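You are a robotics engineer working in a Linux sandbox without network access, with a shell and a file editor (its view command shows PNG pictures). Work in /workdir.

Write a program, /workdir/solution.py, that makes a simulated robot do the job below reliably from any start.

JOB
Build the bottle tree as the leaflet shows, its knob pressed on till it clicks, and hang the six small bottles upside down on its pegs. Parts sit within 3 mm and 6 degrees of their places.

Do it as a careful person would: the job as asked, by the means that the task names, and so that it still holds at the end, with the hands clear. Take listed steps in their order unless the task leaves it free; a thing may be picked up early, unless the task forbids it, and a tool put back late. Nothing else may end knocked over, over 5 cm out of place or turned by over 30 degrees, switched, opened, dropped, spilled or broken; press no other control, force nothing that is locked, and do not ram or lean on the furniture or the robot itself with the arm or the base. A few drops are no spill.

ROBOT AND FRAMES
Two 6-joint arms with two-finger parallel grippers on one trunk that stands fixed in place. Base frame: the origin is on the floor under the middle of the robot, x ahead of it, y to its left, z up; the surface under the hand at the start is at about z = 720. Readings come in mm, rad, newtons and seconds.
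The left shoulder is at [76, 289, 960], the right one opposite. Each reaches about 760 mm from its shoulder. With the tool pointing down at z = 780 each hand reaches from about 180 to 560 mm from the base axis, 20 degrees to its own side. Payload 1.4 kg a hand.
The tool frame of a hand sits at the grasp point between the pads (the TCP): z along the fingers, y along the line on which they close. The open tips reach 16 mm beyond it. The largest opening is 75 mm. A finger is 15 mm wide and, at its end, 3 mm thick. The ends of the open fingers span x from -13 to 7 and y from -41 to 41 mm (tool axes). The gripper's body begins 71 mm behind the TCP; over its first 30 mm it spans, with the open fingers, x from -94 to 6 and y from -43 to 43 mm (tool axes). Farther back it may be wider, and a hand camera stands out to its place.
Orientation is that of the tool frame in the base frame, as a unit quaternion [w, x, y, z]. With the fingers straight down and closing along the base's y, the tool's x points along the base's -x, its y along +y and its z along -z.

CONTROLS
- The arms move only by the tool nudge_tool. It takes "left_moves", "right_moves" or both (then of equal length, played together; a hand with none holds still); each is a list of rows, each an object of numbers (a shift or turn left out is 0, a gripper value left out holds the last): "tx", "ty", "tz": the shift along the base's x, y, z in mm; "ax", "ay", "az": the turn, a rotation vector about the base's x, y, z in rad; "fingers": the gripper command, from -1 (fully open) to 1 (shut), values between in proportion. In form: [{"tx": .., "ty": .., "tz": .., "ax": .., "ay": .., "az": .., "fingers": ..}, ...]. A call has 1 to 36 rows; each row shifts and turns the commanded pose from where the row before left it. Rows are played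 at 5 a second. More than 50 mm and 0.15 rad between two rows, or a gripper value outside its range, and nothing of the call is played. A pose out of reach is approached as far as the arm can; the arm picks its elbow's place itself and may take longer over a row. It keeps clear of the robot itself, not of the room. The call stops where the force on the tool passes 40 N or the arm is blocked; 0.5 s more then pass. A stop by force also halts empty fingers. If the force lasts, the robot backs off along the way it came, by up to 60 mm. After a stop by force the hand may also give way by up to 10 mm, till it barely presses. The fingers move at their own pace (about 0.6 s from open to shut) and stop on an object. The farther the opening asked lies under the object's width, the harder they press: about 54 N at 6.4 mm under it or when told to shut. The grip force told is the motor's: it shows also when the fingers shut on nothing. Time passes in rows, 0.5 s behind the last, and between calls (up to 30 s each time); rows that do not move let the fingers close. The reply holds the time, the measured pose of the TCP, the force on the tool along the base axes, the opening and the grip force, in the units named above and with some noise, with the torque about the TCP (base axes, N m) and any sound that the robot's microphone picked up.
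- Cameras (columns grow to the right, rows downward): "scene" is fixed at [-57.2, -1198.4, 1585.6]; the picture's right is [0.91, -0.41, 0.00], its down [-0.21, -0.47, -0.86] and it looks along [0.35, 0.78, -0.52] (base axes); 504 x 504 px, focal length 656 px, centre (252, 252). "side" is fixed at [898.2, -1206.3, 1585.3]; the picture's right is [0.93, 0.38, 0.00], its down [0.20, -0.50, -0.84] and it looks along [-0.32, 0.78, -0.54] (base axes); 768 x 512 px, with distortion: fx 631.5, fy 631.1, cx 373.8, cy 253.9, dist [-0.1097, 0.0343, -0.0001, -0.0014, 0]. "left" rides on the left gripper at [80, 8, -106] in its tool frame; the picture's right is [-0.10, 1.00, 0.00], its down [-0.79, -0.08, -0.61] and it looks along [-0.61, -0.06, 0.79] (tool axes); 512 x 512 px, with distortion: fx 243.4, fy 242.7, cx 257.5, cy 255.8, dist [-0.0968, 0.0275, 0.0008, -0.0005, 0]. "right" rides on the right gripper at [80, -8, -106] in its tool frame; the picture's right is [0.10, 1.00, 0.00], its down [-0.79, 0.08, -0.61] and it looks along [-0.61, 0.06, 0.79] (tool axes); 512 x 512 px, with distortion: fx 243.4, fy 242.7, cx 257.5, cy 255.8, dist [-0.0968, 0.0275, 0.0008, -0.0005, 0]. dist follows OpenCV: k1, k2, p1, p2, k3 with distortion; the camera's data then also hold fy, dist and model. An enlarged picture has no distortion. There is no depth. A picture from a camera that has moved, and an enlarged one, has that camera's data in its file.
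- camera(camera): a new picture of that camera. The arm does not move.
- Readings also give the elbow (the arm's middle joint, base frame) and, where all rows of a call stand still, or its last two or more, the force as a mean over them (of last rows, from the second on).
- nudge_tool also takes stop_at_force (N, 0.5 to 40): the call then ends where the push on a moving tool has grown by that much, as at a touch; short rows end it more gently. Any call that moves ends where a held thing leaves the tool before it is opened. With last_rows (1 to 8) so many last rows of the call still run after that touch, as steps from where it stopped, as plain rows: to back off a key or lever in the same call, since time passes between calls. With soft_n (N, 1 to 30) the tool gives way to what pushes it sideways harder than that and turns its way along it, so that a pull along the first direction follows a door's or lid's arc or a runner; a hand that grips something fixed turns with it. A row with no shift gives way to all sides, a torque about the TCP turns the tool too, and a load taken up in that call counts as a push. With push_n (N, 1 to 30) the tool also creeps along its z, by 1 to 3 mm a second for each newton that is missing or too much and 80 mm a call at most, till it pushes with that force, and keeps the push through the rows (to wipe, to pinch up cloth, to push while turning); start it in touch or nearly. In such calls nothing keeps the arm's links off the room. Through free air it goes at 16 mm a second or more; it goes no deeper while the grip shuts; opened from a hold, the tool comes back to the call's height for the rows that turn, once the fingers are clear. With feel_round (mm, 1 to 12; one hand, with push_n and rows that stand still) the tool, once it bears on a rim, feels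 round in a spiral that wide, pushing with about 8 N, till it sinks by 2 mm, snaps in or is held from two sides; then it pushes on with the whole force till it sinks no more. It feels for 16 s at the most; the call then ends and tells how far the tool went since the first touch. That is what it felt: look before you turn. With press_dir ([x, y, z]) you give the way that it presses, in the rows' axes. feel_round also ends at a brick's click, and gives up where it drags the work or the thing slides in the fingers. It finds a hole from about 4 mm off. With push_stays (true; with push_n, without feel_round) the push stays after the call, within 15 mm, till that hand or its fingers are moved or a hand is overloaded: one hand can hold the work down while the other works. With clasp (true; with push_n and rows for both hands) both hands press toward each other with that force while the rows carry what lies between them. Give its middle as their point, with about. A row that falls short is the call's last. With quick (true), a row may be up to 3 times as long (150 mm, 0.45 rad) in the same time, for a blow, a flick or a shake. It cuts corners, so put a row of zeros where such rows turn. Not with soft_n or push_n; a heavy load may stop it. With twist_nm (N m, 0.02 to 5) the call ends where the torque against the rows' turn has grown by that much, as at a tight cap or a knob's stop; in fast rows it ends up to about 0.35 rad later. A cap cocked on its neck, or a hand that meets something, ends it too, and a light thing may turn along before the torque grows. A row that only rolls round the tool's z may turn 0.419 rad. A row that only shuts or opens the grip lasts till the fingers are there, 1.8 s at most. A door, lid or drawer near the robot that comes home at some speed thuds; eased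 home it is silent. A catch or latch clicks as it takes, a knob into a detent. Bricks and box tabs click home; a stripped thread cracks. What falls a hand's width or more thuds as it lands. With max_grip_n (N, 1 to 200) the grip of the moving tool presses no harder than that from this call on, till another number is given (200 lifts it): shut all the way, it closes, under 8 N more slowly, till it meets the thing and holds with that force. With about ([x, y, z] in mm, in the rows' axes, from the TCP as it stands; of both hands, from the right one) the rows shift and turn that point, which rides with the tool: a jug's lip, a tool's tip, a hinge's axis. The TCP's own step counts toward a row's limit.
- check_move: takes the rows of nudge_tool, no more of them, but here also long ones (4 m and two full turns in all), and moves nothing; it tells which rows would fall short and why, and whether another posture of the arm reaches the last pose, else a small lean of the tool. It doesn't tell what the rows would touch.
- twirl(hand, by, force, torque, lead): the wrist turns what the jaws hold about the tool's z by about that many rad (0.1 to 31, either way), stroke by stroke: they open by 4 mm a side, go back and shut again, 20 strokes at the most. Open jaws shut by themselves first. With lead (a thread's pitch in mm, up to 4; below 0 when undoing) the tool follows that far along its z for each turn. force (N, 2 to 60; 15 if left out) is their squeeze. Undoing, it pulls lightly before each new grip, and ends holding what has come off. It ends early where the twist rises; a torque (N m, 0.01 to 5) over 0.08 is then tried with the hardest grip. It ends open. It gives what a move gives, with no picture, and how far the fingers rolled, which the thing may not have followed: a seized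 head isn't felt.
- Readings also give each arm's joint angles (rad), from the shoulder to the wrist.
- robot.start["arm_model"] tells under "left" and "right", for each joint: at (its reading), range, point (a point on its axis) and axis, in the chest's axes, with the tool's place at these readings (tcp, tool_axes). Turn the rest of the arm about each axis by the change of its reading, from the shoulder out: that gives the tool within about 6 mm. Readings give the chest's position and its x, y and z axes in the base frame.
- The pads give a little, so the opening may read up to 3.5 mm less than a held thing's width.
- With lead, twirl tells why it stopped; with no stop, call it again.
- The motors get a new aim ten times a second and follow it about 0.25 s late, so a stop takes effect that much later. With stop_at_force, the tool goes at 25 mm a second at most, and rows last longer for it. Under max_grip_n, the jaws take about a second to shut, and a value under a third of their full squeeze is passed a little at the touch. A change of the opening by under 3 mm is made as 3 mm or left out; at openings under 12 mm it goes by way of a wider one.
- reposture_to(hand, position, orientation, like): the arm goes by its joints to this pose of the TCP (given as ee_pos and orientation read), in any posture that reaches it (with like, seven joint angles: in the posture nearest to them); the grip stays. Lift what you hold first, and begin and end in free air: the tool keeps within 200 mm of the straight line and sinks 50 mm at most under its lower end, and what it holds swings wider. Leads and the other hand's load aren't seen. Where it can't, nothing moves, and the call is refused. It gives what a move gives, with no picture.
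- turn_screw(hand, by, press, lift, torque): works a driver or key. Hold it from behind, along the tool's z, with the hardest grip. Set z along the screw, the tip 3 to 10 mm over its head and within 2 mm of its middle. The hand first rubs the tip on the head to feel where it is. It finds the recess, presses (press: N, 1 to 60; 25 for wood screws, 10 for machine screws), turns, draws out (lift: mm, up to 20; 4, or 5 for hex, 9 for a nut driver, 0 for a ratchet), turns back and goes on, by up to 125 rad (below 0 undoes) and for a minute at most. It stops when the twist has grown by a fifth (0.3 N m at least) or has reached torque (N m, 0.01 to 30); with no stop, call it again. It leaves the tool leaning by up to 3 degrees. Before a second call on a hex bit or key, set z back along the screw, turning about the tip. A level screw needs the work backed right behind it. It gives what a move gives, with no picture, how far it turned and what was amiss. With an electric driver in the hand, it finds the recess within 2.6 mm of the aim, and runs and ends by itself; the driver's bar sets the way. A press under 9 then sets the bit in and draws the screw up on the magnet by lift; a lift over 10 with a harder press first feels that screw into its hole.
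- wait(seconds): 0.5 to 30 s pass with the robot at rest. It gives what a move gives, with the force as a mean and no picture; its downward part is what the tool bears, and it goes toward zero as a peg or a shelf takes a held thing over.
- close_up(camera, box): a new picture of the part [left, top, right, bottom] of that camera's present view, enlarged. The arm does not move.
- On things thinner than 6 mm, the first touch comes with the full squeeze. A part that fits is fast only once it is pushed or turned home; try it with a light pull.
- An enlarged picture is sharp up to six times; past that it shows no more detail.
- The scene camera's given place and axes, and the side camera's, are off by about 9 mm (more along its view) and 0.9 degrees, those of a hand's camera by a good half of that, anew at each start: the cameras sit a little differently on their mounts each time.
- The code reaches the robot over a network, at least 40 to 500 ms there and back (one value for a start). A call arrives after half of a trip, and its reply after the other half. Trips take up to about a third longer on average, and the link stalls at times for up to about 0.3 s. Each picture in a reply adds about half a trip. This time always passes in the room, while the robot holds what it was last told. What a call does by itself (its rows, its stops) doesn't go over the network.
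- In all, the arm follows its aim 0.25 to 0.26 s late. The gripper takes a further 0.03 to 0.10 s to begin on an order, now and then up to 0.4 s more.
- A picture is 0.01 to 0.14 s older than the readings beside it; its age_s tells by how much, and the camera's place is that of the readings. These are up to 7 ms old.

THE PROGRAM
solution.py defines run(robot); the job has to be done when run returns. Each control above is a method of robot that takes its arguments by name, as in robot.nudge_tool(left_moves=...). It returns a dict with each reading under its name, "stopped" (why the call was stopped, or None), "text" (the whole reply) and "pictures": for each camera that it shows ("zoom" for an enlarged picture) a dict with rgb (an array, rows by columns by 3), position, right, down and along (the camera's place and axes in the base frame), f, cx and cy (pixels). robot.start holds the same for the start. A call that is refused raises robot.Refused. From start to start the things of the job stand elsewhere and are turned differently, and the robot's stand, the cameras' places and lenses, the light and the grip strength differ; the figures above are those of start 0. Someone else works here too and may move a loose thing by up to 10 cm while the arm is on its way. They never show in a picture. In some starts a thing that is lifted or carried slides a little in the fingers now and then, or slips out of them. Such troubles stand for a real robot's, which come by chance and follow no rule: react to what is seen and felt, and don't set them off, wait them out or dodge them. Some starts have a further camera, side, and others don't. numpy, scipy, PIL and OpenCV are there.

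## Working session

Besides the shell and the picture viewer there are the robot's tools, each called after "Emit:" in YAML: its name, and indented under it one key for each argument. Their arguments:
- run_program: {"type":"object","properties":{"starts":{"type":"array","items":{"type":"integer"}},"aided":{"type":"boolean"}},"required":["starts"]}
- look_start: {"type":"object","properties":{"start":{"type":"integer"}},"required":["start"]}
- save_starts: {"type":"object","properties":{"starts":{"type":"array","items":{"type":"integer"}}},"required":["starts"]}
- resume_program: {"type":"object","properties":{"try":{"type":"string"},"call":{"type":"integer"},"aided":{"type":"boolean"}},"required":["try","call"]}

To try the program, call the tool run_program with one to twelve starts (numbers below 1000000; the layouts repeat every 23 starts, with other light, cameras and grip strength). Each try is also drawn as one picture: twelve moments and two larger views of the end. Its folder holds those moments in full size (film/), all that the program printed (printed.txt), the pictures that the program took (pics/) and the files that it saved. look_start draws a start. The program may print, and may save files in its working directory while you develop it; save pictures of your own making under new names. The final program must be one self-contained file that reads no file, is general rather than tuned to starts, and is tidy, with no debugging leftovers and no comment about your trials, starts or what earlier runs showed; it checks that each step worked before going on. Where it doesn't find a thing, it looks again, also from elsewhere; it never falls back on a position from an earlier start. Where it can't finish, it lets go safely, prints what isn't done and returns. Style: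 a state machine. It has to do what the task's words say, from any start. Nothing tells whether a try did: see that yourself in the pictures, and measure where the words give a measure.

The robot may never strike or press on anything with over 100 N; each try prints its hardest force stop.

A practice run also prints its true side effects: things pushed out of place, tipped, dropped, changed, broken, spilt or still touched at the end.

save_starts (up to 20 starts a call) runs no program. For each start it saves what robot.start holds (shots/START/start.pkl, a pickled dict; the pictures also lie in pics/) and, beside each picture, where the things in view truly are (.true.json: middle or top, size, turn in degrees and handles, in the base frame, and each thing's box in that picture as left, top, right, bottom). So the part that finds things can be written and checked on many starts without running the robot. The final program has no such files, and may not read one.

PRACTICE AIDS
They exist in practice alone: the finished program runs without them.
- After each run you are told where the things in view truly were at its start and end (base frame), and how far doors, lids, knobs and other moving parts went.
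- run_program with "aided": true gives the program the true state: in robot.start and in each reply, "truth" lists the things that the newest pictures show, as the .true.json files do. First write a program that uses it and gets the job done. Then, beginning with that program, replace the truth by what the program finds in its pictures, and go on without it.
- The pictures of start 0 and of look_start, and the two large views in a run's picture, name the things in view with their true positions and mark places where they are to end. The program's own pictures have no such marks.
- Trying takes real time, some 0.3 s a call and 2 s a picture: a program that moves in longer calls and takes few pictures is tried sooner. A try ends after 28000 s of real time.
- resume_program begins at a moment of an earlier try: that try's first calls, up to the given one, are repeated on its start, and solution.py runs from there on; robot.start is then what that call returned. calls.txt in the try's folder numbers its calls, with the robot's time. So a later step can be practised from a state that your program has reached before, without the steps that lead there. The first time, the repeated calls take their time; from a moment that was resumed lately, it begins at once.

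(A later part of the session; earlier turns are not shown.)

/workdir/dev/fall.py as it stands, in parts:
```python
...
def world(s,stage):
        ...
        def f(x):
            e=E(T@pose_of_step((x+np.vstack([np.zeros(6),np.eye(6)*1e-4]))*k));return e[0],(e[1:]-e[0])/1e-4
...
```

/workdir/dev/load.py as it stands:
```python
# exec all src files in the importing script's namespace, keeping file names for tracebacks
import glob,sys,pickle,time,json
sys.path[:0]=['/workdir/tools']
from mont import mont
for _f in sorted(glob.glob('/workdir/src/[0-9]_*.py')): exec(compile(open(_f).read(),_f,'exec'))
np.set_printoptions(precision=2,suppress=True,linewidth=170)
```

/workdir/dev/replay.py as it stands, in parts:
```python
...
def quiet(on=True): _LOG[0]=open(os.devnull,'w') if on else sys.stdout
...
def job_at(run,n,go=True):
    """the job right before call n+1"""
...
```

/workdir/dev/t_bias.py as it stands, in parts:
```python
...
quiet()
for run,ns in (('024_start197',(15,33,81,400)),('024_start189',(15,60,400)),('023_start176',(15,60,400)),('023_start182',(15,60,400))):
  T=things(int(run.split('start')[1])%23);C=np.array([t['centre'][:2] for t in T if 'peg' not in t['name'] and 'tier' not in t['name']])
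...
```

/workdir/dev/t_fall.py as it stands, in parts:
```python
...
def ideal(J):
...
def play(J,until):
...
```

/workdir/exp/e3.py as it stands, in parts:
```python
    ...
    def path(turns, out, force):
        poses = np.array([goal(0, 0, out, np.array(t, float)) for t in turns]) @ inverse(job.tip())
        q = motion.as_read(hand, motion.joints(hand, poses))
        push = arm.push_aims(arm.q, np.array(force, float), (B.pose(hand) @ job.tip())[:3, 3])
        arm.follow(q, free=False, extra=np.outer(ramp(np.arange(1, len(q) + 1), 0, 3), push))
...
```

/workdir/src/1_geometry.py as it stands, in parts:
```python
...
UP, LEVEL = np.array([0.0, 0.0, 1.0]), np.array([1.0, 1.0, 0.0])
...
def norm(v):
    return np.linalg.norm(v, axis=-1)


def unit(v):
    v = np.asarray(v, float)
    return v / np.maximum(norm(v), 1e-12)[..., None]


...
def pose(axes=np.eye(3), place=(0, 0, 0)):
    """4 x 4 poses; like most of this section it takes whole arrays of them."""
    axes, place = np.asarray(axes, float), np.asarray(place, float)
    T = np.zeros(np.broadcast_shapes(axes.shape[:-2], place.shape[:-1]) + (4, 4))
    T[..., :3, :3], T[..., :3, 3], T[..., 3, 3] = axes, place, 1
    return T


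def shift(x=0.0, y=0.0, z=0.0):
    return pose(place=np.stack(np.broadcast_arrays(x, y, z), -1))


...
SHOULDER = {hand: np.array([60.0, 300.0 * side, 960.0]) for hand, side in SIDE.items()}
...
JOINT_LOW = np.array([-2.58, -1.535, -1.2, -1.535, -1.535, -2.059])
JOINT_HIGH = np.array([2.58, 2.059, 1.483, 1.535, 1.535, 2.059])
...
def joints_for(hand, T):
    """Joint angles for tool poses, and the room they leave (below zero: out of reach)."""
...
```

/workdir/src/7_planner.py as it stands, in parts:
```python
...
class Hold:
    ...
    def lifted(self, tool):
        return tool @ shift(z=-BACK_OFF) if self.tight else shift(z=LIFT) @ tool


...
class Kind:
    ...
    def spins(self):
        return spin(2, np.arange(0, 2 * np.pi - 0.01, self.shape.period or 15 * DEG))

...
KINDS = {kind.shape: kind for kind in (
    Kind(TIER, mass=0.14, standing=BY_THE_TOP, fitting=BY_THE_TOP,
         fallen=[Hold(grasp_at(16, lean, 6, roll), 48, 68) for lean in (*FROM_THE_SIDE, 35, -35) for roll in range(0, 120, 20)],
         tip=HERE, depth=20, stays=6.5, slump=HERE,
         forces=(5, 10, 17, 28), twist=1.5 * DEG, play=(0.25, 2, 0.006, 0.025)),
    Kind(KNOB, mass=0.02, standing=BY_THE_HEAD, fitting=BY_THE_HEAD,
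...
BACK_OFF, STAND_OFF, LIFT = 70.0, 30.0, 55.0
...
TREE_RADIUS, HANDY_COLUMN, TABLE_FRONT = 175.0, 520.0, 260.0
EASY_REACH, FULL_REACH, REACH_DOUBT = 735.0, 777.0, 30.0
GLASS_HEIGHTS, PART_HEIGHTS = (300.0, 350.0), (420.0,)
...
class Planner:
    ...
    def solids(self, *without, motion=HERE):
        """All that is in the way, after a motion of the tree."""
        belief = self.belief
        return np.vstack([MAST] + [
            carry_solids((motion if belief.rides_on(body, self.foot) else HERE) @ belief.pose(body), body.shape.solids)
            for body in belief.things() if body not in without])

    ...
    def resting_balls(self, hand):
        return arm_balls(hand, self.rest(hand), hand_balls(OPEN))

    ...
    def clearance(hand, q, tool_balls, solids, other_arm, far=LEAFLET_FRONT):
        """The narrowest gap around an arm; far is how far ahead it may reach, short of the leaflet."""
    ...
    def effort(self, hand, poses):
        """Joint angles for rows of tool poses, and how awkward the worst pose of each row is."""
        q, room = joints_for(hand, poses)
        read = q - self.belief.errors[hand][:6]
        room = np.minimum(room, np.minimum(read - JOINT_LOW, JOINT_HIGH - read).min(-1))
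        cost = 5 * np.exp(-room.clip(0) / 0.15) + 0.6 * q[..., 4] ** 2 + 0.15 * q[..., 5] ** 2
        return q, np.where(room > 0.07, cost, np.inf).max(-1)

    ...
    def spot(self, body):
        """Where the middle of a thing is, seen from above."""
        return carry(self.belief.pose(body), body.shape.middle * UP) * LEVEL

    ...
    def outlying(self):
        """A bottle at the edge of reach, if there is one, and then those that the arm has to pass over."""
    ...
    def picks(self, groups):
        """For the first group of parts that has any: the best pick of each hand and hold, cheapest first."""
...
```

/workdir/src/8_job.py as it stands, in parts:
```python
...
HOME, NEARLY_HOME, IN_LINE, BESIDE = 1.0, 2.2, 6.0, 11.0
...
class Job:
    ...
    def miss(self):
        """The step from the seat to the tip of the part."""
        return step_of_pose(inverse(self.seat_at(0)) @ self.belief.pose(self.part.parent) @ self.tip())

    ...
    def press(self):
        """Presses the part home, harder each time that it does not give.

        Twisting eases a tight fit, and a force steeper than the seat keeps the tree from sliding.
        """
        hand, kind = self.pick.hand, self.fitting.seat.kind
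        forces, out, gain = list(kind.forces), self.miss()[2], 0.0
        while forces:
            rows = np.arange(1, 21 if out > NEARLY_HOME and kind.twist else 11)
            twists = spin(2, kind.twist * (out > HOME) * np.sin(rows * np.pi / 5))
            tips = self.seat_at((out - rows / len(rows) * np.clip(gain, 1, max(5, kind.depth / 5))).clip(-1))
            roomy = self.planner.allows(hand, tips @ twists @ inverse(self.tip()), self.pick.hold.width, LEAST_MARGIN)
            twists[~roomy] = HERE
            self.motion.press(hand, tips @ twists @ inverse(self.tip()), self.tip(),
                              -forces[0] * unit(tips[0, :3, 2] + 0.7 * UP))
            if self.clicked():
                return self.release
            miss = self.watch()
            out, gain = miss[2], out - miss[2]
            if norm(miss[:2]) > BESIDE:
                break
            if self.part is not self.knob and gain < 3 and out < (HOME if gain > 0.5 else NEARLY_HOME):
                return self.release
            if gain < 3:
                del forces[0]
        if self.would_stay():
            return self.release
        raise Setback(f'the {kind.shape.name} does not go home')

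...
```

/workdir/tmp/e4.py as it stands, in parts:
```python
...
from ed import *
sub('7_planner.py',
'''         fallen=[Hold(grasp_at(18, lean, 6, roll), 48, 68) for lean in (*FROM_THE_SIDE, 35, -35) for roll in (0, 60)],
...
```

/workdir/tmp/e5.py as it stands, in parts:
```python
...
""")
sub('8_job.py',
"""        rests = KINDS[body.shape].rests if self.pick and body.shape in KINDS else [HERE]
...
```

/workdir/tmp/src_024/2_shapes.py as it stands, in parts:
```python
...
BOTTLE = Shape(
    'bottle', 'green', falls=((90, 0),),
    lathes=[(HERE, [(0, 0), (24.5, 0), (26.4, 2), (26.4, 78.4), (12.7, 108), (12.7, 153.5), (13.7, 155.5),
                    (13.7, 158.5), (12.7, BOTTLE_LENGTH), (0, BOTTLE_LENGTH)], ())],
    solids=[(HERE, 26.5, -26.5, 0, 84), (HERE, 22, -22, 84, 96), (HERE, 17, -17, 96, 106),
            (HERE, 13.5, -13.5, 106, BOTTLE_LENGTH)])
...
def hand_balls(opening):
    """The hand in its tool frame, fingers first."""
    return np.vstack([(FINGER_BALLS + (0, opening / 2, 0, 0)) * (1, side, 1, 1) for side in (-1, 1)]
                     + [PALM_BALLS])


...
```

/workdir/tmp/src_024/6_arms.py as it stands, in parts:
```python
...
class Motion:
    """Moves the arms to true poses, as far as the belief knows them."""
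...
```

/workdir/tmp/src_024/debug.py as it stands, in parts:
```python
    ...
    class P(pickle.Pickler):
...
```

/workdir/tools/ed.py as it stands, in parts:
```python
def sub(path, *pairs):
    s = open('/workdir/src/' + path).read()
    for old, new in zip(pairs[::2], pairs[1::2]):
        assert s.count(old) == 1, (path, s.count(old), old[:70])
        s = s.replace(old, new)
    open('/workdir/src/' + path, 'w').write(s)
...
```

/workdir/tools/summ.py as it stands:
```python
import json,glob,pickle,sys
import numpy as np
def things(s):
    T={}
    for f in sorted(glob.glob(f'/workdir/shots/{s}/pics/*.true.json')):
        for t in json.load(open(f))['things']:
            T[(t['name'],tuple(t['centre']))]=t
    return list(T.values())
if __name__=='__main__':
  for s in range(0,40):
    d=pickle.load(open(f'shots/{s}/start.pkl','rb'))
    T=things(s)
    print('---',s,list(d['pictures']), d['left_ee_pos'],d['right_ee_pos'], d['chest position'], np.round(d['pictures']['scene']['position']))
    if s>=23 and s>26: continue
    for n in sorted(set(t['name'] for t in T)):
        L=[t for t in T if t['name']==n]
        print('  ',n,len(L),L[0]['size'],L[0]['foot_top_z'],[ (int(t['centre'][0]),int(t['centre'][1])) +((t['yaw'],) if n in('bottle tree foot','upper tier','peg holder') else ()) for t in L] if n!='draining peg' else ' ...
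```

```bash
cd /workdir/dev && export OMP_NUM_THREADS=1 OPENBLAS_NUM_THREADS=1 && cat > t_far2.py <<'E'
from replay import *
quiet()
for n in (15,33,81):
    J,_=job_at('024_start197',n,go=False);B,P=J.belief,J.planner
    out=P.outlying()
    print(n,[ (P.spot(b)[:2].round(), round(norm(P.spot(b)-LEVEL*SHOULDER['right']))) for b in out])
    for b in out:
        ps=P.picks([[b]])
        print('   ',[(round(c,1),p.hand,KINDS[BOTTLE].standing.index(p.hold) if p.hold in KINDS[BOTTLE].standing else 'x') for c,p in ps][:6])
E
time python t_far2.py; cd ..; cat dev/par.sh; cat dev/t_all.py
```

```text
15 [(array([ 833., -213.]), 778), (array([ 721., -206.]), 668)]
    []
    [(np.float64(2.6), 'right', 2), (np.float64(3.3), 'right', 3), (np.float64(4.8), 'right', 4), (np.float64(7.7), 'right', 5)]
33 [(array([ 836., -212.]), 781)]
    []
81 [(array([ 838., -212.]), 783)]
    []
#!/bin/bash
# par.sh script "args1" "args2"
export OMP_NUM_THREADS=1 OPENBLAS_NUM_THREADS=1
cd /workdir/dev
python $1 $2 > ../tmp/o1.txt 2>&1 &
python $1 $3 > ../tmp/o2.txt 2>&1
wait; cat ../tmp/o1.txt ../tmp/o2.txt
from t_fall import *
import os
for s in map(int,sys.argv[1:]):
    J,_=world(s,0);J.gathered=0;ideal(J);t0=time.time();o=play(J,lambda:False)
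    H=np.concatenate([h for _,h in J.heights])
    print(s,o.replace('fetc:','').replace(' appr','.').replace(' hand','>').replace('turn','T').replace(' ',''),J.rows,'%.0fs'%(time.time()-t0),len(H),(H>340).sum(),(H>375).sum(),(np.array(J.xs)<285).sum(),
          ' '.join('%.0f'%(h.max()/10)+(';' if f else '/%.0f@%.0f'%(h[-1]/10,y/10)) for (f,h),y in zip(J.heights,J.ys)) if os.environ.get('V') else '',flush=True)
real	0m0.778s
user	0m0.727s
sys	0m0.048s
```

```bash
cd /workdir && cat src/6_arms.py
```

```text
# ----------------------------------------------------------------------------------------- arms

class Setback(Exception):
    """A step did not go as planned; the weight tells how much of the job's patience that uses up."""

    def __init__(self, text, weight=1):
        super().__init__(text)
        self.weight = weight


ROW_KEYS = ('tx', 'ty', 'tz', 'ax', 'ay', 'az')
ROW_LIMIT, ROWS_A_CALL = (49.0, 0.148), 36
BRISK, CAREFUL, SLOW = (42.0, 0.125), (18.0, 0.08), (7.0, 0.04)
STIFFNESS = np.array([80.0, 80.0, 80.0, 10.0, 10.0, 10.0])
FRICTION = np.array([0.0, 0.16, 0.16, 0.055, 0.06, 0.075])
IDLE_BAND = np.array([0.0075, 0.0085, 0.0085, 0.022, 0.0185, 0.018])
SWING = np.array([0.001, 0.003, 0.008, 0.005, 0.001, 0.001])
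STEP_SCATTER = np.array([0.0025, 0.006, 0.007, 0.007, 0.004, 0.004])
BACKLASH, ASTRAY = 0.0023, 0.075
JOINT_SETS = (np.arange(64)[:, None] >> np.arange(6)) % 2


def tool_steps(hand, path):
    """Shift and turn of the tool, in the base's axes, between neighbours on a path of joint angles."""
    T = tool_pose(hand, path)
    turns = Rotation.from_matrix(T[1:, :3, :3] @ np.swapaxes(T[:-1, :3, :3], 1, 2)).as_rotvec()
    return np.hstack([np.diff(T[:, :3, 3], axis=0), turns])


def duration(steps, speed):
    return np.maximum(norm(steps[:, :3]) / speed[0], norm(steps[:, 3:]) / speed[1])


def paced(hand, corners, speed):
    """A point for each row along a path through the corners, easing in and out."""
    path = np.vstack([np.linspace(a, b, 12) for a, b in zip(corners, corners[1:])])
    rows = np.maximum(duration(tool_steps(hand, path), speed), np.abs(np.diff(path, axis=0)).max(1) / 0.16)
    along = np.r_[0, np.cumsum(rows + 1e-9)]
    count = np.arange(1, int(along[-1]) + 4)
    pace = np.cumsum(np.minimum(np.minimum(count, count[::-1]) / 2.5, 1))
    return np.column_stack([np.interp(pace / pace[-1] * along[-1], along, joint) for joint in path.T])


class Arm:
    """One arm in the joint angles of its readings.

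    A joint comes to rest short of its aim, by a droop and by a friction band against its way,
    which is narrower after a sudden step. Both are learned from the moves and added to the aims.
    """

    def __init__(self, arms, hand):
        self.arms, self.hand = arms, hand
        self.q = joints_for(hand, read_pose(hand, arms.reply))[0]
        self.aim, self.aim_known = self.q, False
        self.sense, self.droop, self.droop_here = np.zeros((3, 6))
        self.band, self.load = IDLE_BAND, 0.0

    @property
    def opening(self):
        return self.arms.reply[self.hand + '_gripper_width']

    @property
    def grip(self):
        return self.arms.reply[self.hand + '_grip_force']

    def read(self):
        q = joints_for(self.hand, read_pose(self.hand, self.arms.reply))[0]
        self.sense = np.clip(self.sense + (q - self.q) / BACKLASH, -1, 1)
        self.q = q

    def push_aims(self, q, force, point):
        """What to add to the aims for a force in N at a point."""
        return np.r_[force, np.cross(point, force)] @ joint_steps(self.hand, q) / 1000 / STIFFNESS

    def local_droop(self, q):
        return self.droop_here * np.exp(-np.abs(q - self.q).max() / 0.3)

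    def aims_for(self, q, way):
        band = self.band + FRICTION * np.abs(gravity_torques(self.hand, q, self.load)) / STIFFNESS
        lift = self.push_aims(q, 9.81 * self.load * UP, tool_pose(self.hand, q)[:3, 3])
        return q + self.droop + self.local_droop(q) + way * band + lift

    def play(self, aims, opening=None):
        """Sends the aims as rows."""
        rows = []
        for aim in np.clip(aims, JOINT_LOW, JOINT_HIGH):
            count = 1
            while duration(steps := tool_steps(self.hand, np.linspace(self.aim, aim, count + 1)), ROW_LIMIT).max() > 1:
                count += 1
            rows += [dict(zip(ROW_KEYS, map(float, step))) for step in steps]
            self.aim = aim
        if opening is not None:
            rows[0]['fingers'] = float(1 - 2 * opening / OPEN)
        self.aim_known = False
        for first in range(0, len(rows), ROWS_A_CALL):
            self.arms.call('nudge_tool', **{self.hand + '_moves': rows[first:first + ROWS_A_CALL]})
        self.aim_known = True

    def follow(self, path, opening=None, free=True, extra=0):
        """Moves through the points of a path, one a row; extra is added to their aims."""
        way = np.clip((path[min(2, len(path) - 1)] - self.q) / 0.001, -1, 1)
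        aims = [self.aims_for(self.q, 0.8 * way)]
        for before, q, more in zip([self.q, *path], path, np.broadcast_to(extra, np.shape(path))):
            way = np.clip(way + (q - before) / 0.001, -1, 1)
            aims.append(self.aims_for(q, way) + more - way * SWING * (len(path) == 1))
        far = np.abs(path - self.q).max() > 0.05
        self.droop_here = self.local_droop(path[-1])
        self.play(aims, opening)
        if free and np.abs(path[-1] - self.q).max() > ASTRAY:
            self.aim_known = False
            raise Setback(f'the {self.hand} arm did not get where it was sent')
        if free:
            short = np.clip(path[-1] - self.q, -0.02, 0.02) * (np.abs(way) == 1)
            self.droop, self.droop_here = self.droop + 0.04 * short, self.droop_here + 0.25 * short
            self.band = np.clip(self.band + 0.05 * short * way, 0.3 * IDLE_BAND, 2.5 * IDLE_BAND)
            if far:
                self.sense = np.where(np.abs(way) == 1, way, self.sense)
                self.arms.report()

    def relax(self):
        """Takes off whatever force the aims put on the work."""
        self.play(np.linspace(self.aim, self.aims_for(self.q, 0), 3)[1:])

    def set_fingers(self, opening):
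        self.play([self.aim], opening)
        for _ in range(3):
            before = self.opening
            if abs(before - opening) < 2 or (before > opening and self.grip > 20):
                break
            self.play([self.aim])
            if abs(self.opening - before) < 0.5:
                break

    def jump_to(self, q):
        """Goes to q by the robot's own motion, after which the aim is known again."""
        aim = np.clip(self.aims_for(q, 0), JOINT_LOW, JOINT_HIGH)
        T = tool_pose(self.hand, aim)
        x, y, z, w = map(float, Rotation.from_matrix(T[:3, :3]).as_quat())
        self.aim_known = True
        self.arms.call('reposture_to', hand=self.hand, position=T[:3, 3].tolist(), orientation=[w, x, y, z])
        self.aim = aim


class Arms(dict):
    """Both arms, the last reply of the robot, and the belief that follows its readings."""

    def __init__(self, robot):
        super().__init__()
        self.robot, self.reply, self.heard = robot, robot.start, ''
        self.update({hand: Arm(self, hand) for hand in SIDE})
        self.belief = Belief(self.postures())

    def call(self, control, **arguments):
        """Makes a move. A stop sets the aims of both arms to about where they are, and raises a Setback."""
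        try:
            self.reply = getattr(self.robot, control)(**arguments)
        except self.robot.Refused as refusal:
            raise Setback(f'the robot refused a move: {refusal}') from refusal
        self.heard += str(self.reply.get('heard') or '')
        for arm in self.values():
            arm.read()
        self.report()
        if stop := self.reply['stopped'] or next((key for key in self.reply if 'out of reach' in key), None):
            for arm in self.values():
                arm.aim, arm.aim_known = arm.q, False
            raise Setback(f'a move was cut short ({stop})')

    def postures(self):
        return {hand: Posture(arm.q, arm.sense, arm.opening, arm.load) for hand, arm in self.items()}

    def report(self):
        self.belief.visit(self.postures())


class Motion:
    """Moves the arms to true poses, as far as the belief knows them."""

    def __init__(self, arms, planner):
        self.arms, self.belief, self.planner = arms, arms.belief, planner

    def as_read(self, hand, path):
        arm, belief = self.arms[hand], self.belief
        sense, result = arm.sense, []
        for before, q in zip([belief.joints[hand], *path], path):
            sense = np.clip(sense + (q - before) / BACKLASH, -1, 1)
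            result.append(q - belief.error_terms(hand, Posture(q, sense, 0, arm.load)) @ belief.errors[hand])
        return np.array(result)

    @staticmethod
    def joints(hand, poses):
        q, room = joints_for(hand, poses)
        if np.min(room) < -0.06:
            raise Setback(f'the {hand} hand cannot reach there')
        return q

    def travel(self, hand, goal, opening=None):
        arm = self.arms[hand]
        corners = self.planner.way(hand, goal, opening or arm.opening)
        arm.follow(self.as_read(hand, paced(hand, corners, BRISK)), opening)

    def park(self, hand):
        rest = self.planner.rest(hand)
        if np.abs(self.belief.joints[hand] - rest).max() > 0.1:
            self.travel(hand, rest)

    def sweep(self, hand, poses, speed, free=True):
        corners = np.vstack([self.belief.joints[hand], self.joints(hand, poses)])
        self.arms[hand].follow(self.as_read(hand, paced(hand, corners, speed)), free=free)

    def slide(self, hand, goal, speed, free=True):
        """Moves the tool to a pose in a straight line."""
        start = self.belief.pose(hand)
        step = step_of_pose(inverse(start) @ goal)
        self.sweep(hand, start @ pose_of_step(np.outer(np.linspace(0.2, 1, 5), step)), speed, free)

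    def effects(self, hand, frame):
        """How each joint moves a frame that rides on the tool, as a small step in that frame."""
        return adjoint(inverse(self.belief.pose(hand) @ frame)) @ joint_steps(hand, self.belief.joints[hand])

    def trim(self, hand, goal, frame, weights, enough):
        """Nudges a frame that rides on the tool onto a goal, with the joints that step most surely."""
        for attempt in range(6):
            error = weights * step_of_pose(inverse(self.belief.pose(hand) @ frame) @ goal)
            effects = weights[:, None] * self.effects(hand, frame)
            moves = (np.linalg.pinv(effects * JOINT_SETS[:, None], 1e-3) @ error) * JOINT_SETS
            misses = norm(error - moves @ effects.T) ** 2 + 0.5 * JOINT_SETS @ (STEP_SCATTER * norm(effects.T)) ** 2
            move = moves[(misses + 100 * norm(moves) ** 2).argmin()]
            if norm(error) < enough * (1 + 0.12 * attempt) or not move.any():
                break
            self.arms[hand].follow(self.as_read(hand, [self.belief.joints[hand] + move]))

    def press(self, hand, poses, frame, force):
        """Takes the tool through poses, one a row, while a frame on it bears on the work with a force."""
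        arm = self.arms[hand]
        path = self.as_read(hand, self.joints(hand, poses))
        shares = ramp(np.arange(1, len(path) + 1), 0, 2 + norm(force) / 6)
        arm.follow(path, free=False, extra=[arm.push_aims(q, share * force, (tool_pose(hand, q) @ frame)[:3, 3])
                                            for q, share in zip(path, shares)])
        arm.relax()
```

```bash
cd /workdir/dev && export OMP_NUM_THREADS=1 OPENBLAS_NUM_THREADS=1 && cat > t_far3.py <<'E'
from replay import *
quiet()
np.set_printoptions(precision=2,suppress=True,linewidth=200)
for n in (33,):
    J,_=job_at('024_start197',n,go=False);B,P=J.belief,J.planner
    b=P.outlying()[0];k=KINDS[BOTTLE];hand='right'
    print(B.errors['right'][:6]*1000, JOINT_LOW, JOINT_HIGH)
    for R in (760,765,770,774,777,781):
      place=B.pose(b).copy();out=(place[:3,3]-SHOULDER[hand])*LEVEL;place[:3,3]-=unit(out)*(norm(out)-R)
      for hold in k.standing[3:]:
        grasps=(place@k.spins@hold.grasp)[:,None]
        poses=np.concatenate([grasps@shift(z=-BACK_OFF*np.array([1,.5,.2,0])),hold.lifted(grasps)],1)
        q,room=joints_for('right',poses);s=room.min(1).argmax()
        print(R,k.standing.index(hold),'room',(room[s]*100).round(),q[s,3],P.effort(hand,poses)[1][s].round(1),P.clearance('right',q[s],hand_balls(52),P.solids(),P.resting_balls('left'),900))
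E
python t_far3.py; sed -n 60,200p ../src/1_geometry.py
```

```text
[  8.84 -47.93   6.2  -81.41  -0.18  33.22] [-2.58 -1.53 -1.2  -1.53 -1.53 -2.06] [2.58 2.06 1.48 1.53 1.53 2.06]
760 3 room [ 79.  49.  23. -10. -25.] [ 0.14  1.5  -1.18 -0.06 -0.14  0.04] inf [51.51 36.52 20.13 11.15 15.36]
760 4 room [70. 65. 44. 26. 28.] [ 0.15  1.41 -0.82 -0.5  -0.15  0.01] 0.9 [15.91 25.79 22.2  13.36 25.54]
760 5 room [64. 69. 50. 33. 35.] [ 0.15  1.37 -0.75 -0.57 -0.15  0.01] 0.6 [20.05 29.68 24.6  15.01 36.14]
765 3 room [ 75.  43.  14. -25. -25.] [ 0.14  1.57 -1.33  0.02 -0.14  0.04] inf [51.51 32.53 17.25  1.54 15.23]
765 4 room [72. 60. 38. 17. 20.] [ 0.15  1.45 -0.91 -0.45 -0.14  0.01] 1.6 [16.28 28.9  19.08 11.83 24.65]
765 5 room [66. 65. 44. 26. 28.] [ 0.15  1.4  -0.82 -0.53 -0.15  0.01] 0.9 [20.35 32.54 21.26 13.02 35.27]
770 3 room [ 71.  37.   2. -25. -25.] [ 0.14  1.57 -1.33  0.02 -0.14  0.04] inf [51.57 28.74 14.92  1.55 15.11]
770 4 room [74. 55. 31.  7. 11.] [ 0.15  1.5  -1.01 -0.4  -0.14  0.01] inf [17.09 31.59 16.44 11.17 24.25]
770 5 room [68. 61. 38. 18. 20.] [ 0.15  1.44 -0.9  -0.49 -0.15  0.01] 1.5 [21.05 34.28 18.33 11.82 34.33]
774 3 room [ 67.  32. -13. -25. -25.] [ 0.14  1.57 -1.33  0.02 -0.14  0.04] inf [51.8  25.9   9.81  1.55 15.01]
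774 4 room [75. 51. 26. -5.  1.] [ 0.14  1.56 -1.13 -0.34 -0.14  0.01] inf [18.06 28.62 14.77  3.93 21.32]
774 5 room [70. 57. 33. 10. 13.] [ 0.15  1.48 -0.98 -0.45 -0.15  0.01] 2.6 [21.91 31.21 16.36 11.51 29.68]
777 3 room [ 65.  28. -25. -25. -25.] [ 0.14  1.57 -1.33  0.02 -0.14  0.04] inf [52.07 23.9   2.45  1.55 14.94]
777 4 room [ 77.  48.  21. -25. -11.] [ 0.14  1.65 -1.33 -0.23 -0.14  0.01] inf [18.96 26.5  13.82 -0.01 13.86]
777 5 room [71. 54. 29.  3.  6.] [ 0.15  1.51 -1.06 -0.41 -0.15  0.01] inf [22.71 29.   15.15  9.28 25.45]
781 3 room [ 61.  22. -25. -25. -25.] [ 0.14  1.57 -1.33  0.02 -0.14  0.04] inf [49.13 21.43  2.45  1.56 14.84]
781 4 room [ 76.  44.  13. -25. -25.] [ 0.14  1.65 -1.33 -0.23 -0.14  0.01] inf [20.39 23.84 12.97  0.    5.08]
781 5 room [ 73.  50.  23. -13.  -6.] [ 0.15  1.59 -1.21 -0.33 -0.15  0.01] inf [24.   26.2  13.92  0.38 17.59]
    T[..., j, i], T[..., i, j] = np.sin(angle), -np.sin(angle)
    return T


def inverse(T):
    axes = np.swapaxes(T[..., :3, :3], -1, -2)
    return pose(axes, -(axes @ T[..., :3, 3:])[..., 0])


def carry(T, points):
    """Points of the frame T, given in the frame around it."""
    place = T[..., None, :3, 3] if T.ndim > 2 else T[:3, 3]
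    return np.asarray(points, float) @ np.swapaxes(T[..., :3, :3], -1, -2) + place


def pose_of_step(step):
    """A step is a shift and a rotation vector."""
    return pose(Rotation.from_rotvec(step[..., 3:]).as_matrix(), step[..., :3])


def step_of_pose(T):
    return np.concatenate([T[..., :3, 3], Rotation.from_matrix(T[..., :3, :3]).as_rotvec()], -1)


def adjoint(T):
    """Takes a small step in the frame T to the same motion in the frame around it."""
    axes = T[:3, :3]
    return np.block([[axes, np.cross(T[:3, 3], axes.T).T], [np.zeros((3, 3)), axes]])


def angle_between(a, b):
    return np.arccos(np.clip((unit(a) * unit(b)).sum(-1), -1, 1))


def yaw_of(T):
    return np.arctan2(T[..., 1, 0], T[..., 0, 0])


def spread(*sigmas):
    """Covariance of independent errors."""
    return np.diag(np.square(np.hstack(sigmas).astype(float)))


FLIP = spin(0, np.pi)

# ----------------------------------------------------------------------------------- kinematics

SIDE = {'left': 1.0, 'right': -1.0}
OTHER = {'left': 'right', 'right': 'left'}
SHOULDER = {hand: np.array([60.0, 300.0 * side, 960.0]) for hand, side in SIDE.items()}
SHOULDER_LINK, UPPER_ARM, WRIST_LINK = 20.0, 264.0, 74.0
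FOREARM = np.array([245.0, 0.0, 60.0])
WRIST_TO_TCP = np.array([44.0, 0.0, 166.3])
TOOL = spin(1, np.pi / 2) @ shift(*WRIST_TO_TCP)
JOINT_AXES = (2, 1, 1, 1, 2, 0)
JOINT_LOW = np.array([-2.58, -1.535, -1.2, -1.535, -1.535, -2.059])
JOINT_HIGH = np.array([2.58, 2.059, 1.483, 1.535, 1.535, 2.059])
LINK_MASSES = ((0.0, (0, 0, 0)), (1.2, (0, 0, 132)), (1.0, (130, 0, 55)), (0.45, (60, 0, 50)),
               (0.35, (20, 0, 0)), (0.75, (81, 0, -9)))


def link_frames(hand, q):
    """The frames behind each of the six joints."""
    q = np.asarray(q, float)
    places = (SHOULDER[hand], (SHOULDER_LINK, 0, 0), (0, 0, UPPER_ARM), FOREARM,
              (WRIST_LINK, 0, 0), (0, 0, 0))
    frames = [np.eye(4)]
    for joint, (axis, place) in enumerate(zip(JOINT_AXES, places)):
        link = spin(axis, q[..., joint])
        link[..., :3, 3] = place
        frames.append(frames[-1] @ link)
    return frames[1:]


def tool_pose(hand, q):
    return link_frames(hand, q)[-1] @ TOOL


def joints_for(hand, T):
    """Joint angles for tool poses, and the room they leave (below zero: out of reach)."""
    wrist = T[..., :3, 3] - T[..., :3, :3] @ WRIST_TO_TCP - SHOULDER[hand]
    base = np.arctan2(wrist[..., 1], wrist[..., 0])
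    M = spin(2, -base)[..., :3, :3] @ T[..., :3, :3] @ TOOL[:3, :3].T
    pitch = np.arctan2(-M[..., 2, 0], M[..., 0, 0])
    out = norm(wrist[..., :2]) - SHOULDER_LINK - WRIST_LINK * np.cos(pitch)
    high = wrist[..., 2] + WRIST_LINK * np.sin(pitch)
    fore = norm(FOREARM)
    stretch = (out ** 2 + high ** 2 - UPPER_ARM ** 2 - fore ** 2) / (2 * UPPER_ARM * fore)
    bend = np.arccos(np.clip(stretch, -1, 1))
    lift = np.arctan2(out, high) - np.arctan2(fore * np.sin(bend), UPPER_ARM + fore * np.cos(bend))
    elbow = bend - np.arctan2(FOREARM[0], FOREARM[2])
    q = np.stack([base, lift, elbow, pitch - lift - elbow, np.arcsin(np.clip(M[..., 1, 0], -1, 1)),
                  np.arctan2(-M[..., 1, 2], M[..., 1, 1])], -1)
    return q, np.minimum(np.minimum(q - JOINT_LOW, JOINT_HIGH - q).min(-1), bend - 0.25)


def joint_steps(hand, q):
    """Columns: the motion that each joint gives the tool, as a small step in the base frame."""
    frames = link_frames(hand, q)
    axes = np.array([frame[:3, axis] for frame, axis in zip(frames, JOINT_AXES)])
    return np.vstack([np.cross([frame[:3, 3] for frame in frames], axes).T, axes.T])


def gravity_torques(hand, q, load):
    """N m at the joints, with a load in kg between the fingers."""
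    frames, steps = link_frames(hand, q), joint_steps(hand, q)
    weights = [(link, mass, carry(frames[link], middle))
               for link, (mass, middle) in enumerate(LINK_MASSES)]
    weights.append((5, load, (frames[5] @ TOOL)[:3, 3]))
    return sum(-0.00981 * mass * (np.r_[UP, np.cross(place, UP)] @ steps) * (np.arange(6) <= link)
               for link, mass, place in weights)


def read_pose(hand, reply):
    w, x, y, z = reply[hand + '_orientation']
    return pose(Rotation.from_quat([x, y, z, w]).as_matrix(), reply[hand + '_ee_pos'])
```

```bash
cd /workdir && export OMP_NUM_THREADS=1 OPENBLAS_NUM_THREADS=1 && python - <<'E'
import sys; sys.path.insert(0,'tools')
from ed import *
sub('7_planner.py', "EASY_REACH, FULL_REACH, REACH_DOUBT = 735.0, 777.0, 30.0", "EASY_REACH, FULL_REACH, REACH_DOUBT = 735.0, 764.0, 40.0")
sub('8_job.py', "            if norm(miss[:2]) > BESIDE:\n                break\n", "            if norm(miss[:2]) > (IN_LINE if out > kind.depth else BESIDE):\n                break\n")
E
cd dev; python t_far2.py; cd ..; time dev/par.sh t_all.py "0 1 2 3 4 5 6 7 8 9 10 11" "12 13 14 15 16 17 18 19 20 21 22"
```

```text
15 [(array([ 833., -213.]), 778), (array([ 721., -206.]), 668)]
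    []
    [(np.float64(2.6), 'right', 2), (np.float64(3.3), 'right', 3), (np.float64(4.8), 'right', 4), (np.float64(7.7), 'right', 5)]
33 [(array([ 836., -212.]), 781)]
    [(np.float64(6.3), 'right', 4), (np.float64(8.5), 'right', 5)]
81 [(array([ 838., -212.]), 783)]
    [(np.float64(6.2), 'right', 4), (np.float64(8.4), 'right', 5)]
0 l.l.r.l.l.r.r.Tr.r>.Tr>.l>.r>.Tr>.Tr>.inspect 933 18s 249 31 8 21 
1 l.l.l.r.Tl.l.l.Tl.l>.r>.Tr>.r>.Tr>.Tr>.inspect 917 8s 244 8 0 7 
2 r.l.l.l.Tl.l.Tl.Tl.r>.Tr>.Tr>.r>.Tr>.TTr>.inspect 1022 12s 255 11 0 0 
3 l.l.r.l.l.l.r.Tl.r>.l>.Tr>.r>.Tr>.Tr>.inspect 956 13s 260 13 0 2 
4 l.l.l.r.r.r.r.Tl.r>.r>.Tr>.r>.Tr>.Tr>.inspect 921 13s 258 19 0 2 
5 gathlput_l.l.l.l.r.l.l.Tl.r>.r>.Tr>.r>.r>.Tr>.inspect 981 16s 275 21 6 0 
6 l.l.l.l.Tl.l.l.Tl.r>.r>.Tr>.r>.Tr>.Tr>.inspect 901 11s 256 24 0 0 
7 l.l.r.l.l.r.r.Tl.r>.l>.Tr>.r>.Tr>.Tr>.inspect 912 9s 246 9 0 0 
8 l.lput_r.r.l.l.l.r.Tl.r>.!theleft>cannotrTr>.Tr>.r>.Tr>.Tr>.inspect 1020 9s 272 5 0 0 
9 l.l.l.l.l.l.l.l.l>.r>.r>.l>.r>.Tr>.inspect 915 7s 250 14 0 15 
10 l.l.r.r.l.l.l.r.r>.Tr>.TTr>.r>.Tr>.Tr>put_r>T.inspect 974 14s 274 23 0 14 
11 l.lput_r.l.r.Tl.l.r.Tl.r>.l>.Tr>.r>.Tr>.Tr>.inspect 963 8s 255 8 0 2 
12 l.l.r.l.l.l.r.Tl.r>.Tr>.Tl>.r>.!theleft>cannotrTr>.Tr>.inspect 983 10s 242 16 0 0 
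13 gathrput_gathrput_r.l.r.r.r.l.r.Tl.r>.Tr>.Tr>.r>.l>.Tr>.inspect 998 13s 266 13 0 0 
14 l.l.r.l.r.l.l.Tl.r>.l>.Tr>.r>.l>.Tr>.inspect 908 13s 260 18 3 0 
15 l.l.l.l.Tl.l.l.Tl.r>.l>.Tr>.r>.l>.Tr>.inspect 830 8s 225 13 0 0 
16 l.l.l.l.r.l.l.Tl.r>.l>.Tr>.r>.Tr>.Tr>.inspect 918 12s 236 21 0 0 
17 l.l.r.l.l.r.r.l.r>.l>.Tr>.r>.r>.Tr>.inspect 975 10s 282 24 0 33 
18 l.l.r.l.Tl.l.r.Tl.r>.l>.Tr>.r>.Tr>.Tr>.inspect 912 8s 231 19 0 1 
19 l.l.r.l.l.l.l.Tl.r>.Tr>.Tr>.r>.Tr>.Tr>.inspect 940 18s 236 20 0 0 
20 r.r.r.l.l.l.r.Tr.r>.Tr>.Tr>.r>.Tr>.Tr>.inspect 933 10s 255 13 0 0 
21 l.l.l.l.r.l.l.Tl.r>.l>.Tr>.r>.Tr>.Tr>.inspect 916 11s 255 5 0 1 
22 l.l.l.l.Tl.l.l.Tl.l>.r>.Tr>.r>.l>.Tr>.inspect 882 9s 251 16 0 1 
real	2m19.424s
user	4m17.375s
sys	0m2.862s
```

```bash
cd /workdir && cat tools/lg.sh; cat dev/t_bias.py; grep -n "^==" runs/024_start194/log.txt | head -40
```

```text
#!/bin/bash
# lg.sh RUN from to [keep-regex]
sed -n "$2,$3p" /workdir/runs/$1/log.txt | sed -E "s/ (${4:-zzz})[0-9]:q[0-9.sd]+//g; s/ w[0-9.]+ g[0-9.]+//; s/ +/ /g; s/nudge //" | cut -c1-150
from replay import *
from summ import things
quiet()
for run,ns in (('024_start197',(15,33,81,400)),('024_start189',(15,60,400)),('023_start176',(15,60,400)),('023_start182',(15,60,400))):
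  T=things(int(run.split('start')[1])%23);C=np.array([t['centre'][:2] for t in T if 'peg' not in t['name'] and 'tier' not in t['name']])
  for n in ns:
    n=max(s for s in snaps(run) if s<=n)
    J,_=job_at(run,n,go=False);B=J.belief;o=[]
    for b in [J.foot,J.knob,*J.bottles]:
        p=B.pose(b)[:2,3];c=C[norm(C-p).argmin()]
        if b.parent is None and norm(c-p)<40: s=(60,300*np.sign(c[1]));o.append((norm(c-s),norm(p-s)-norm(c-s)))
    print(run,n,' '.join('%.0f:%+.0f'%x for x in sorted(o)),(B.errors['right'][:6]*1000).round(),(B.errors['left'][:6]*1000).round())
1:== begin @0 t0 cpu0 
8:== survey @10 t14 cpu0 
19:== choose @14 t14 cpu12 
21:== fetch @15 t14 cpu13 left tier0
30:== choose @22 t41 cpu13 
31:== approach @22 t41 cpu13 left tier0
36:== recover @24 t44 cpu13 
39:== choose @25 t45 cpu13 
41:== survey @26 t45 cpu13 
58:== choose @36 t45 cpu40 
60:== fetch @37 t45 cpu41 left tier0
69:== choose @44 t92 cpu42 
70:== approach @44 t92 cpu42 left tier0
79:== enter @51 t98 cpu42 
166:== recover @106 t148 cpu46 
168:== choose @107 t152 cpu46 
169:== approach @107 t152 cpu46 left tier0
178:== enter @114 t156 cpu47 
189:== feed @120 t163 cpu47 
193:== press @122 t167 cpu47 
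201:== release @125 t171 cpu48 
205:== check @128 t176 cpu48 
210:== choose @131 t176 cpu48 
212:== fetch @132 t176 cpu48 left knob0
217:== recover @138 t182 cpu49 
218:== choose @138 t182 cpu49 
220:== survey @139 t182 cpu49 
227:== choose @153 t182 cpu56 
229:== fetch @154 t182 cpu56 left knob0
237:== choose @160 t205 cpu56 
238:== approach @160 t205 cpu56 left knob0
247:== enter @167 t212 cpu57 
256:== feed @171 t218 cpu57 
258:== press @172 t220 cpu57 
269:== release @177 t230 cpu58 
274:== check @180 t234 cpu58 
276:== choose @181 t234 cpu58 
278:== fetch @182 t234 cpu58 right peg1
288:== choose @190 t250 cpu59 
289:== approach @190 t250 cpu59 right peg1
```

```bash
cd /workdir/dev && cat t_fall.py
```

```text
# dry run of the real states with ideal motion
from fall import *
def ideal(J):
    B,P=J.belief,J.planner;J.rows=0
    def go(h,q,op=None):
        B.visit({**B.postures,h:Posture(q,np.zeros(6),op or B.postures[h].opening)})
    J.heights=[];J.ys=[];J.xs=[]
    def travel(h,q,op=None):
        path=paced(h,P.way(h,q,op or B.postures[h].opening),BRISK);J.rows+=len(path);go(h,q,op);b=B.held(h)
        if b: J.xs+=list((tool_pose(h,path)@b.local@[0,0,b.shape.middle[2],1])[:,0])
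        if b and b.shape is BOTTLE: J.ys.append(B.pose(h)[1,3]);J.heights.append((J.pick.hold in KINDS[BOTTLE].fitting,(tool_pose(h,path)@b.local@[0,0,62,1])[:,2]-720))
    J.motion.travel=travel
    J.motion.slide=lambda h,T,*a,**k:go(h,Motion.joints(h,T))
    J.motion.sweep=lambda h,T,*a,**k:go(h,Motion.joints(h,T)[-1])
    def take(p):
        G=B.pose(p.part)@p.grasp;travel(p.hand,Motion.joints(p.hand,G@shift(z=-70)),p.hold.opening);J.ways_out[p.hand]=B.pose(p.hand),p.hold.opening;go(p.hand,Motion.joints(p.hand,G),p.hold.width)
    J.take=take;J.expect=lambda *a:None
    for h,a in J.arms.items(): a.relax=lambda:None;a.set_fingers=lambda o,h=h:go(h,B.joints[h],o)
    def approach():
        h=J.pick.hand;J.motion.park(OTHER[h]);travel(h,Motion.joints(h,J.tool_at(J.fitting.seat.kind.depth+30)));J.motion.slide(h,J.tool_at(0));J.release()
        J.setbacks,J.turns,J.unchecked=[],0,False;return J.choose
    J.approach=approach
def play(J,until):
    st,o=J.choose,''
    try:
        while not until() and len(o)<600:
            n=st.__name__
            if n in('give_up','inspect'): return o+n
            try: st=st()
            except Setback as e:
                o+='!'+str(e)[:22]+' ';st=J.choose
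                if o.count('!')>3: raise
                continue
            if n!='choose':
                k=KINDS[J.part.shape];o+=n[:4]+(':'+J.pick.hand[0]+(str(k.fallen.index(J.pick.hold)) if J.pick.hold in k.fallen else 'M'*J.pick.hold.tight) if n=='fetch' else '')+' '
    except Setback as e: o+='!!'+str(e)
    return o
if __name__=='__main__':
    import collections;C=collections.Counter()
    for i,(s,stage,T) in enumerate(pickle.load(open(f'/workdir/tmp/falls{sys.argv[1]}.pkl','rb'))):
        if sys.argv[2:] and str(i) not in sys.argv[2:]: continue
        J,part=world(s,stage);J.belief.put(part,None,T,np.eye(6));ideal(J);t0=time.time()
        old=J.planner.picks;J.planner.picks=lambda g:old([[part]])
        o=play(J,lambda:isinstance(part.parent,Body));ok=isinstance(part.parent,Body);C[part.shape.name,ok]+=1
        m=carry(T,part.shape.middle*UP)
        if not ok or o.count('put_')>1 or time.time()-t0>25: print(i,s,part.shape.name,m.round(),'r%.0f h%.0f up%.2f'%(norm((m-J.foot.local[:3,3])[:2]),distances(m[None],carry_solids(J.holder.local,HOLDER.solids))[0],T[2,2]),o[:90],'%.0fs'%(time.time()-t0),flush=True)
    print(sorted(C.items()))
```

```bash
cd /workdir && tools/lg.sh 024_start194 60 135 'bottle|peg|holder|knob'
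```

```text
== fetch @37 t45 cpu41 left tier0
 #38 t83 l24 p[519.7 13.5 817.2] F[ 1.1 -0.8 2.2]
 #39 look left f243 foot0:q0.93s15 hold0:q0.94s13 tier0:q0.91d2
 #40 t86 l7 p[549.4 30.2 761.3] F[-9.1 6.7 2.8]
 #41 look left f413 tier0:q0.91s11
 #42 t88 l2 p[550.9 31.8 765.4] F[ 3.8 -4.4 -1.4]
 trim [-3.2 0.6 0.3 0.1 -0.6 0.3] -> [ 0.1 0.4 -1.4 0.1 0.4 -0.5]
 #43 t89 l1 p[551. 32.2 765.8] F[ 5.5 -4.9 0.8]
 #44 t92 l7 p[550.4 31. 817. ] F[ 1.5 -0.6 -5. ]
== choose @44 t92 cpu42 
== approach @44 t92 cpu42 left tier0
 #45 t96 l18 p[ 440.4 -106.3 968.6] F[-7.8 6.4 -4.3]
 #46 look left f243 foot0:q0.83s19 tier0:q0.86d6 bott0:q0.98 bott3:q0.87
 miss [ 1.5 4.2 43.9 0.7 -0.1 0.4] sd [0.6 0.7 0.5]
 #47 t98 l5 p[ 439.5 -109.6 957.7] F[ 1.5 -0.1 2.4]
 #51 look right f1402 foot0:q0.93 tier0:q0.89s12d2
 #51 look scene f3210 foot0:q0.72s14
 #51 look side f2530 foot0:q0.46s28
 #51 look left f590 foot0:q0.89s14 tier0:q0.95s13
== enter @51 t98 cpu42 
 #52 t101 l2 p[ 441.3 -106.8 957.2] F[-6.5 3.3 -3.1]
 #53 t103 l2 p[ 440.8 -107.2 958.1] F[-0.2 -1.1 -1.7]
 #54 t104 l2 p[ 439.9 -107.6 958.1] F[ 3.1 -1.4 -0.9]
 trim [ 2.8 -1.2 3.6 -0.2 -0.5 0.4] -> [-0.4 -0.2 3.1 0.3 -0.3 -0.2]
 #55 look left f596 foot0:q0.92s10 tier0:q0.96s9
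 miss [-0.5 0.4 29.3 0.2 -0.1 -0.2] sd [0.3 0.4 0.3]
 #56 t106 l6 p[ 439.3 -109.5 944.8] F[-1. 1.5 2.5]
 miss [ 0.6 -0.3 16.6 0.1 -0.3 0.1] sd [0.6 0.5 0.6]
 #57 look left f580 foot0:q0.95 tier0:q0.93
 miss [-0.5 0.3 17.8 0. -0.3 -0.6] sd [0.5 0.6 0.4]
 #58 t109 l6 p[ 441.6 -109.8 960.3] F[-0.8 0.3 -4.9]
 miss [ 0.5 -0.7 31.3 0.1 -0.4 -0.6] sd [0.8 0.8 0.8]
 #62 look right f1404 foot0:q0.92d2 tier0:q0.91
 #62 look scene f3210 foot0:q0.76
 #62 look side f2530 foot0:q0.38s9
 #62 look left f589 foot0:q0.89s11 tier0:q0.96
 miss [ 2. -0.8 29.6 -0. -0.4 -0.1] sd [0.3 0.3 0.2]
 #63 t112 l2 p[ 442.4 -106.9 958.4] F[ 1.1 -0.4 -1.5]
 #64 t113 l2 p[ 442.1 -108. 957.8] F[ 0.5 -0.3 -2.4]
 #65 t114 l2 p[ 441.1 -109.1 958.1] F[ 0.3 -0.9 -1.8]
 #66 t115 l2 p[ 440.7 -109. 958.1] F[ 2. -1. -0.2]
 trim [ 2. -0.8 2.6 -0. -0.4 -0.1] -> [ 0.1 -0.2 1.6 -0.5 0.7 1.6]
 #67 look left f590 foot0:q0.90 tier0:q0.96
 miss [-0.2 -0.7 28.9 -0.5 0.7 1.5] sd [0.3 0.4 0.3]
 #68 t118 l6 p[ 442.8 -108.4 946.3] F[0.7 0.2 3.7]
 miss [ 1.5 -1.8 18.3 -0.6 0.2 1. ] sd [0.6 0.6 0.6]
 #69 look left f575 foot0:q0.95d2 tier0:q0.94
 miss [ 0.2 -0.7 19.4 -0.7 0.2 0.5] sd [0.5 0.6 0.3]
 #70 t120 l5 p[ 442.3 -109.1 959.5] F[-1. -1. -5.4]
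 miss [-0.4 -2.3 29.5 -1.1 0.4 0.2] sd [0.7 0.7 0.6]
 #74 look right f1400 foot0:q0.94d3 tier0:q0.89
 #74 look scene f3210 foot0:q0.74
 #74 look side f2501 foot0:q0.42s9
 #74 look left f583 foot0:q0.91 tier0:q0.95
 miss [ 1.1 -3.8 29. -1.2 0.3 0.6] sd [0.3 0.3 0.2]
 #75 t123 l2 p[ 443.9 -107.9 958.3] F[ 2.1 -1.7 -4.1]
 #76 t124 l2 p[ 443.6 -107.3 955.9] F[ 0.5 0.3 -1.3]
 #77 t125 l2 p[ 442.2 -108.5 956.3] F[ 0.3 0. -2.3]
 trim [ 1.1 -3.8 2. -1.2 0.3 0.6] -> [ 0.6 0.1 -0.1 -0.6 0.9 1.9]
 #78 look left f588 foot0:q0.93 tier0:q0.95
 miss [ 0.5 -0.5 27.2 -0.8 0.9 1.8] sd [0.3 0.4 0.3]
 #79 t127 l5 p[ 443.7 -110.2 947.9] F[-0.1 -0.9 2.8]
 miss [ 3.9 -4.6 20.1 -1.4 -0.1 1.1] sd [0.6 0.6 0.6]
 #80 look left f559 foot0:q0.95d2 tier0:q0.95
 miss [ 3. -2.9 20.8 -1.3 -0.1 0.8] sd [0.5 0.6 0.3]
 #81 t130 l5 p[ 441.9 -106.8 958.8] F[-1. -1.3 -5. ]
 miss [-0.5 -2.2 29.3 -1.6 -0.2 0.6] sd [0.6 0.7 0.6]
 #85 look right f1386 foot0:q0.94d2 tier0:q0.89
 #85 look scene f3210 foot0:q0.75
 #85 look side f2501 foot0:q0.40s10
 #85 look left f577 foot0:q0.90 tier0:q0.95
 miss [ 0. -3.3 27.9 -1.7 0. 0.7] sd [0.3 0.4 0.3]
 #86 t132 l2 p[ 442.8 -105.2 955. ] F[-2.8 1.8 -1. ]
 #87 t134 l2 p[ 443.3 -105.6 955.6] F[-0.6 -0.4 -2.2]
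 #88 t135 l2 p[ 442.4 -106.3 955.9] F[ 4.8 -3.8 0.9]
 trim [ 0. -3.3 0.9 -1.7 0. 0.7] -> [ 0. 0. 0.5 -1.1 0.4 1.9]
```

```bash
cd /workdir/dev && export OMP_NUM_THREADS=1 OPENBLAS_NUM_THREADS=1 && cat > t_one.py <<'E'
from t_fall import *
import traceback
np.set_printoptions(precision=2,suppress=True,linewidth=200)
old=Motion.joints
def joints(hand,poses):
    q,room=joints_for(hand,poses)
    if np.min(room)<-0.06:
        print(hand,room,q[np.argmin(room)] if np.ndim(room) else q);print([f.name for f in traceback.extract_stack()][-5:])
    return old(hand,poses)
Motion.joints=staticmethod(joints)
for s in map(int,sys.argv[1:]):
    J,_=world(s,0);J.gathered=0;ideal(J);o=play(J,lambda:False)
E
python t_one.py 8 12
```

```text
left -0.25 [-0.99  1.65 -1.33 -0.23  0.05 -0.  ]
['<module>', 'play', 'fetch', 'take', 'joints']
left -0.19522095176329746 [-1.08  1.63 -1.28 -0.26  0.07 -0.01]
['<module>', 'play', 'fetch', 'take', 'joints']
```

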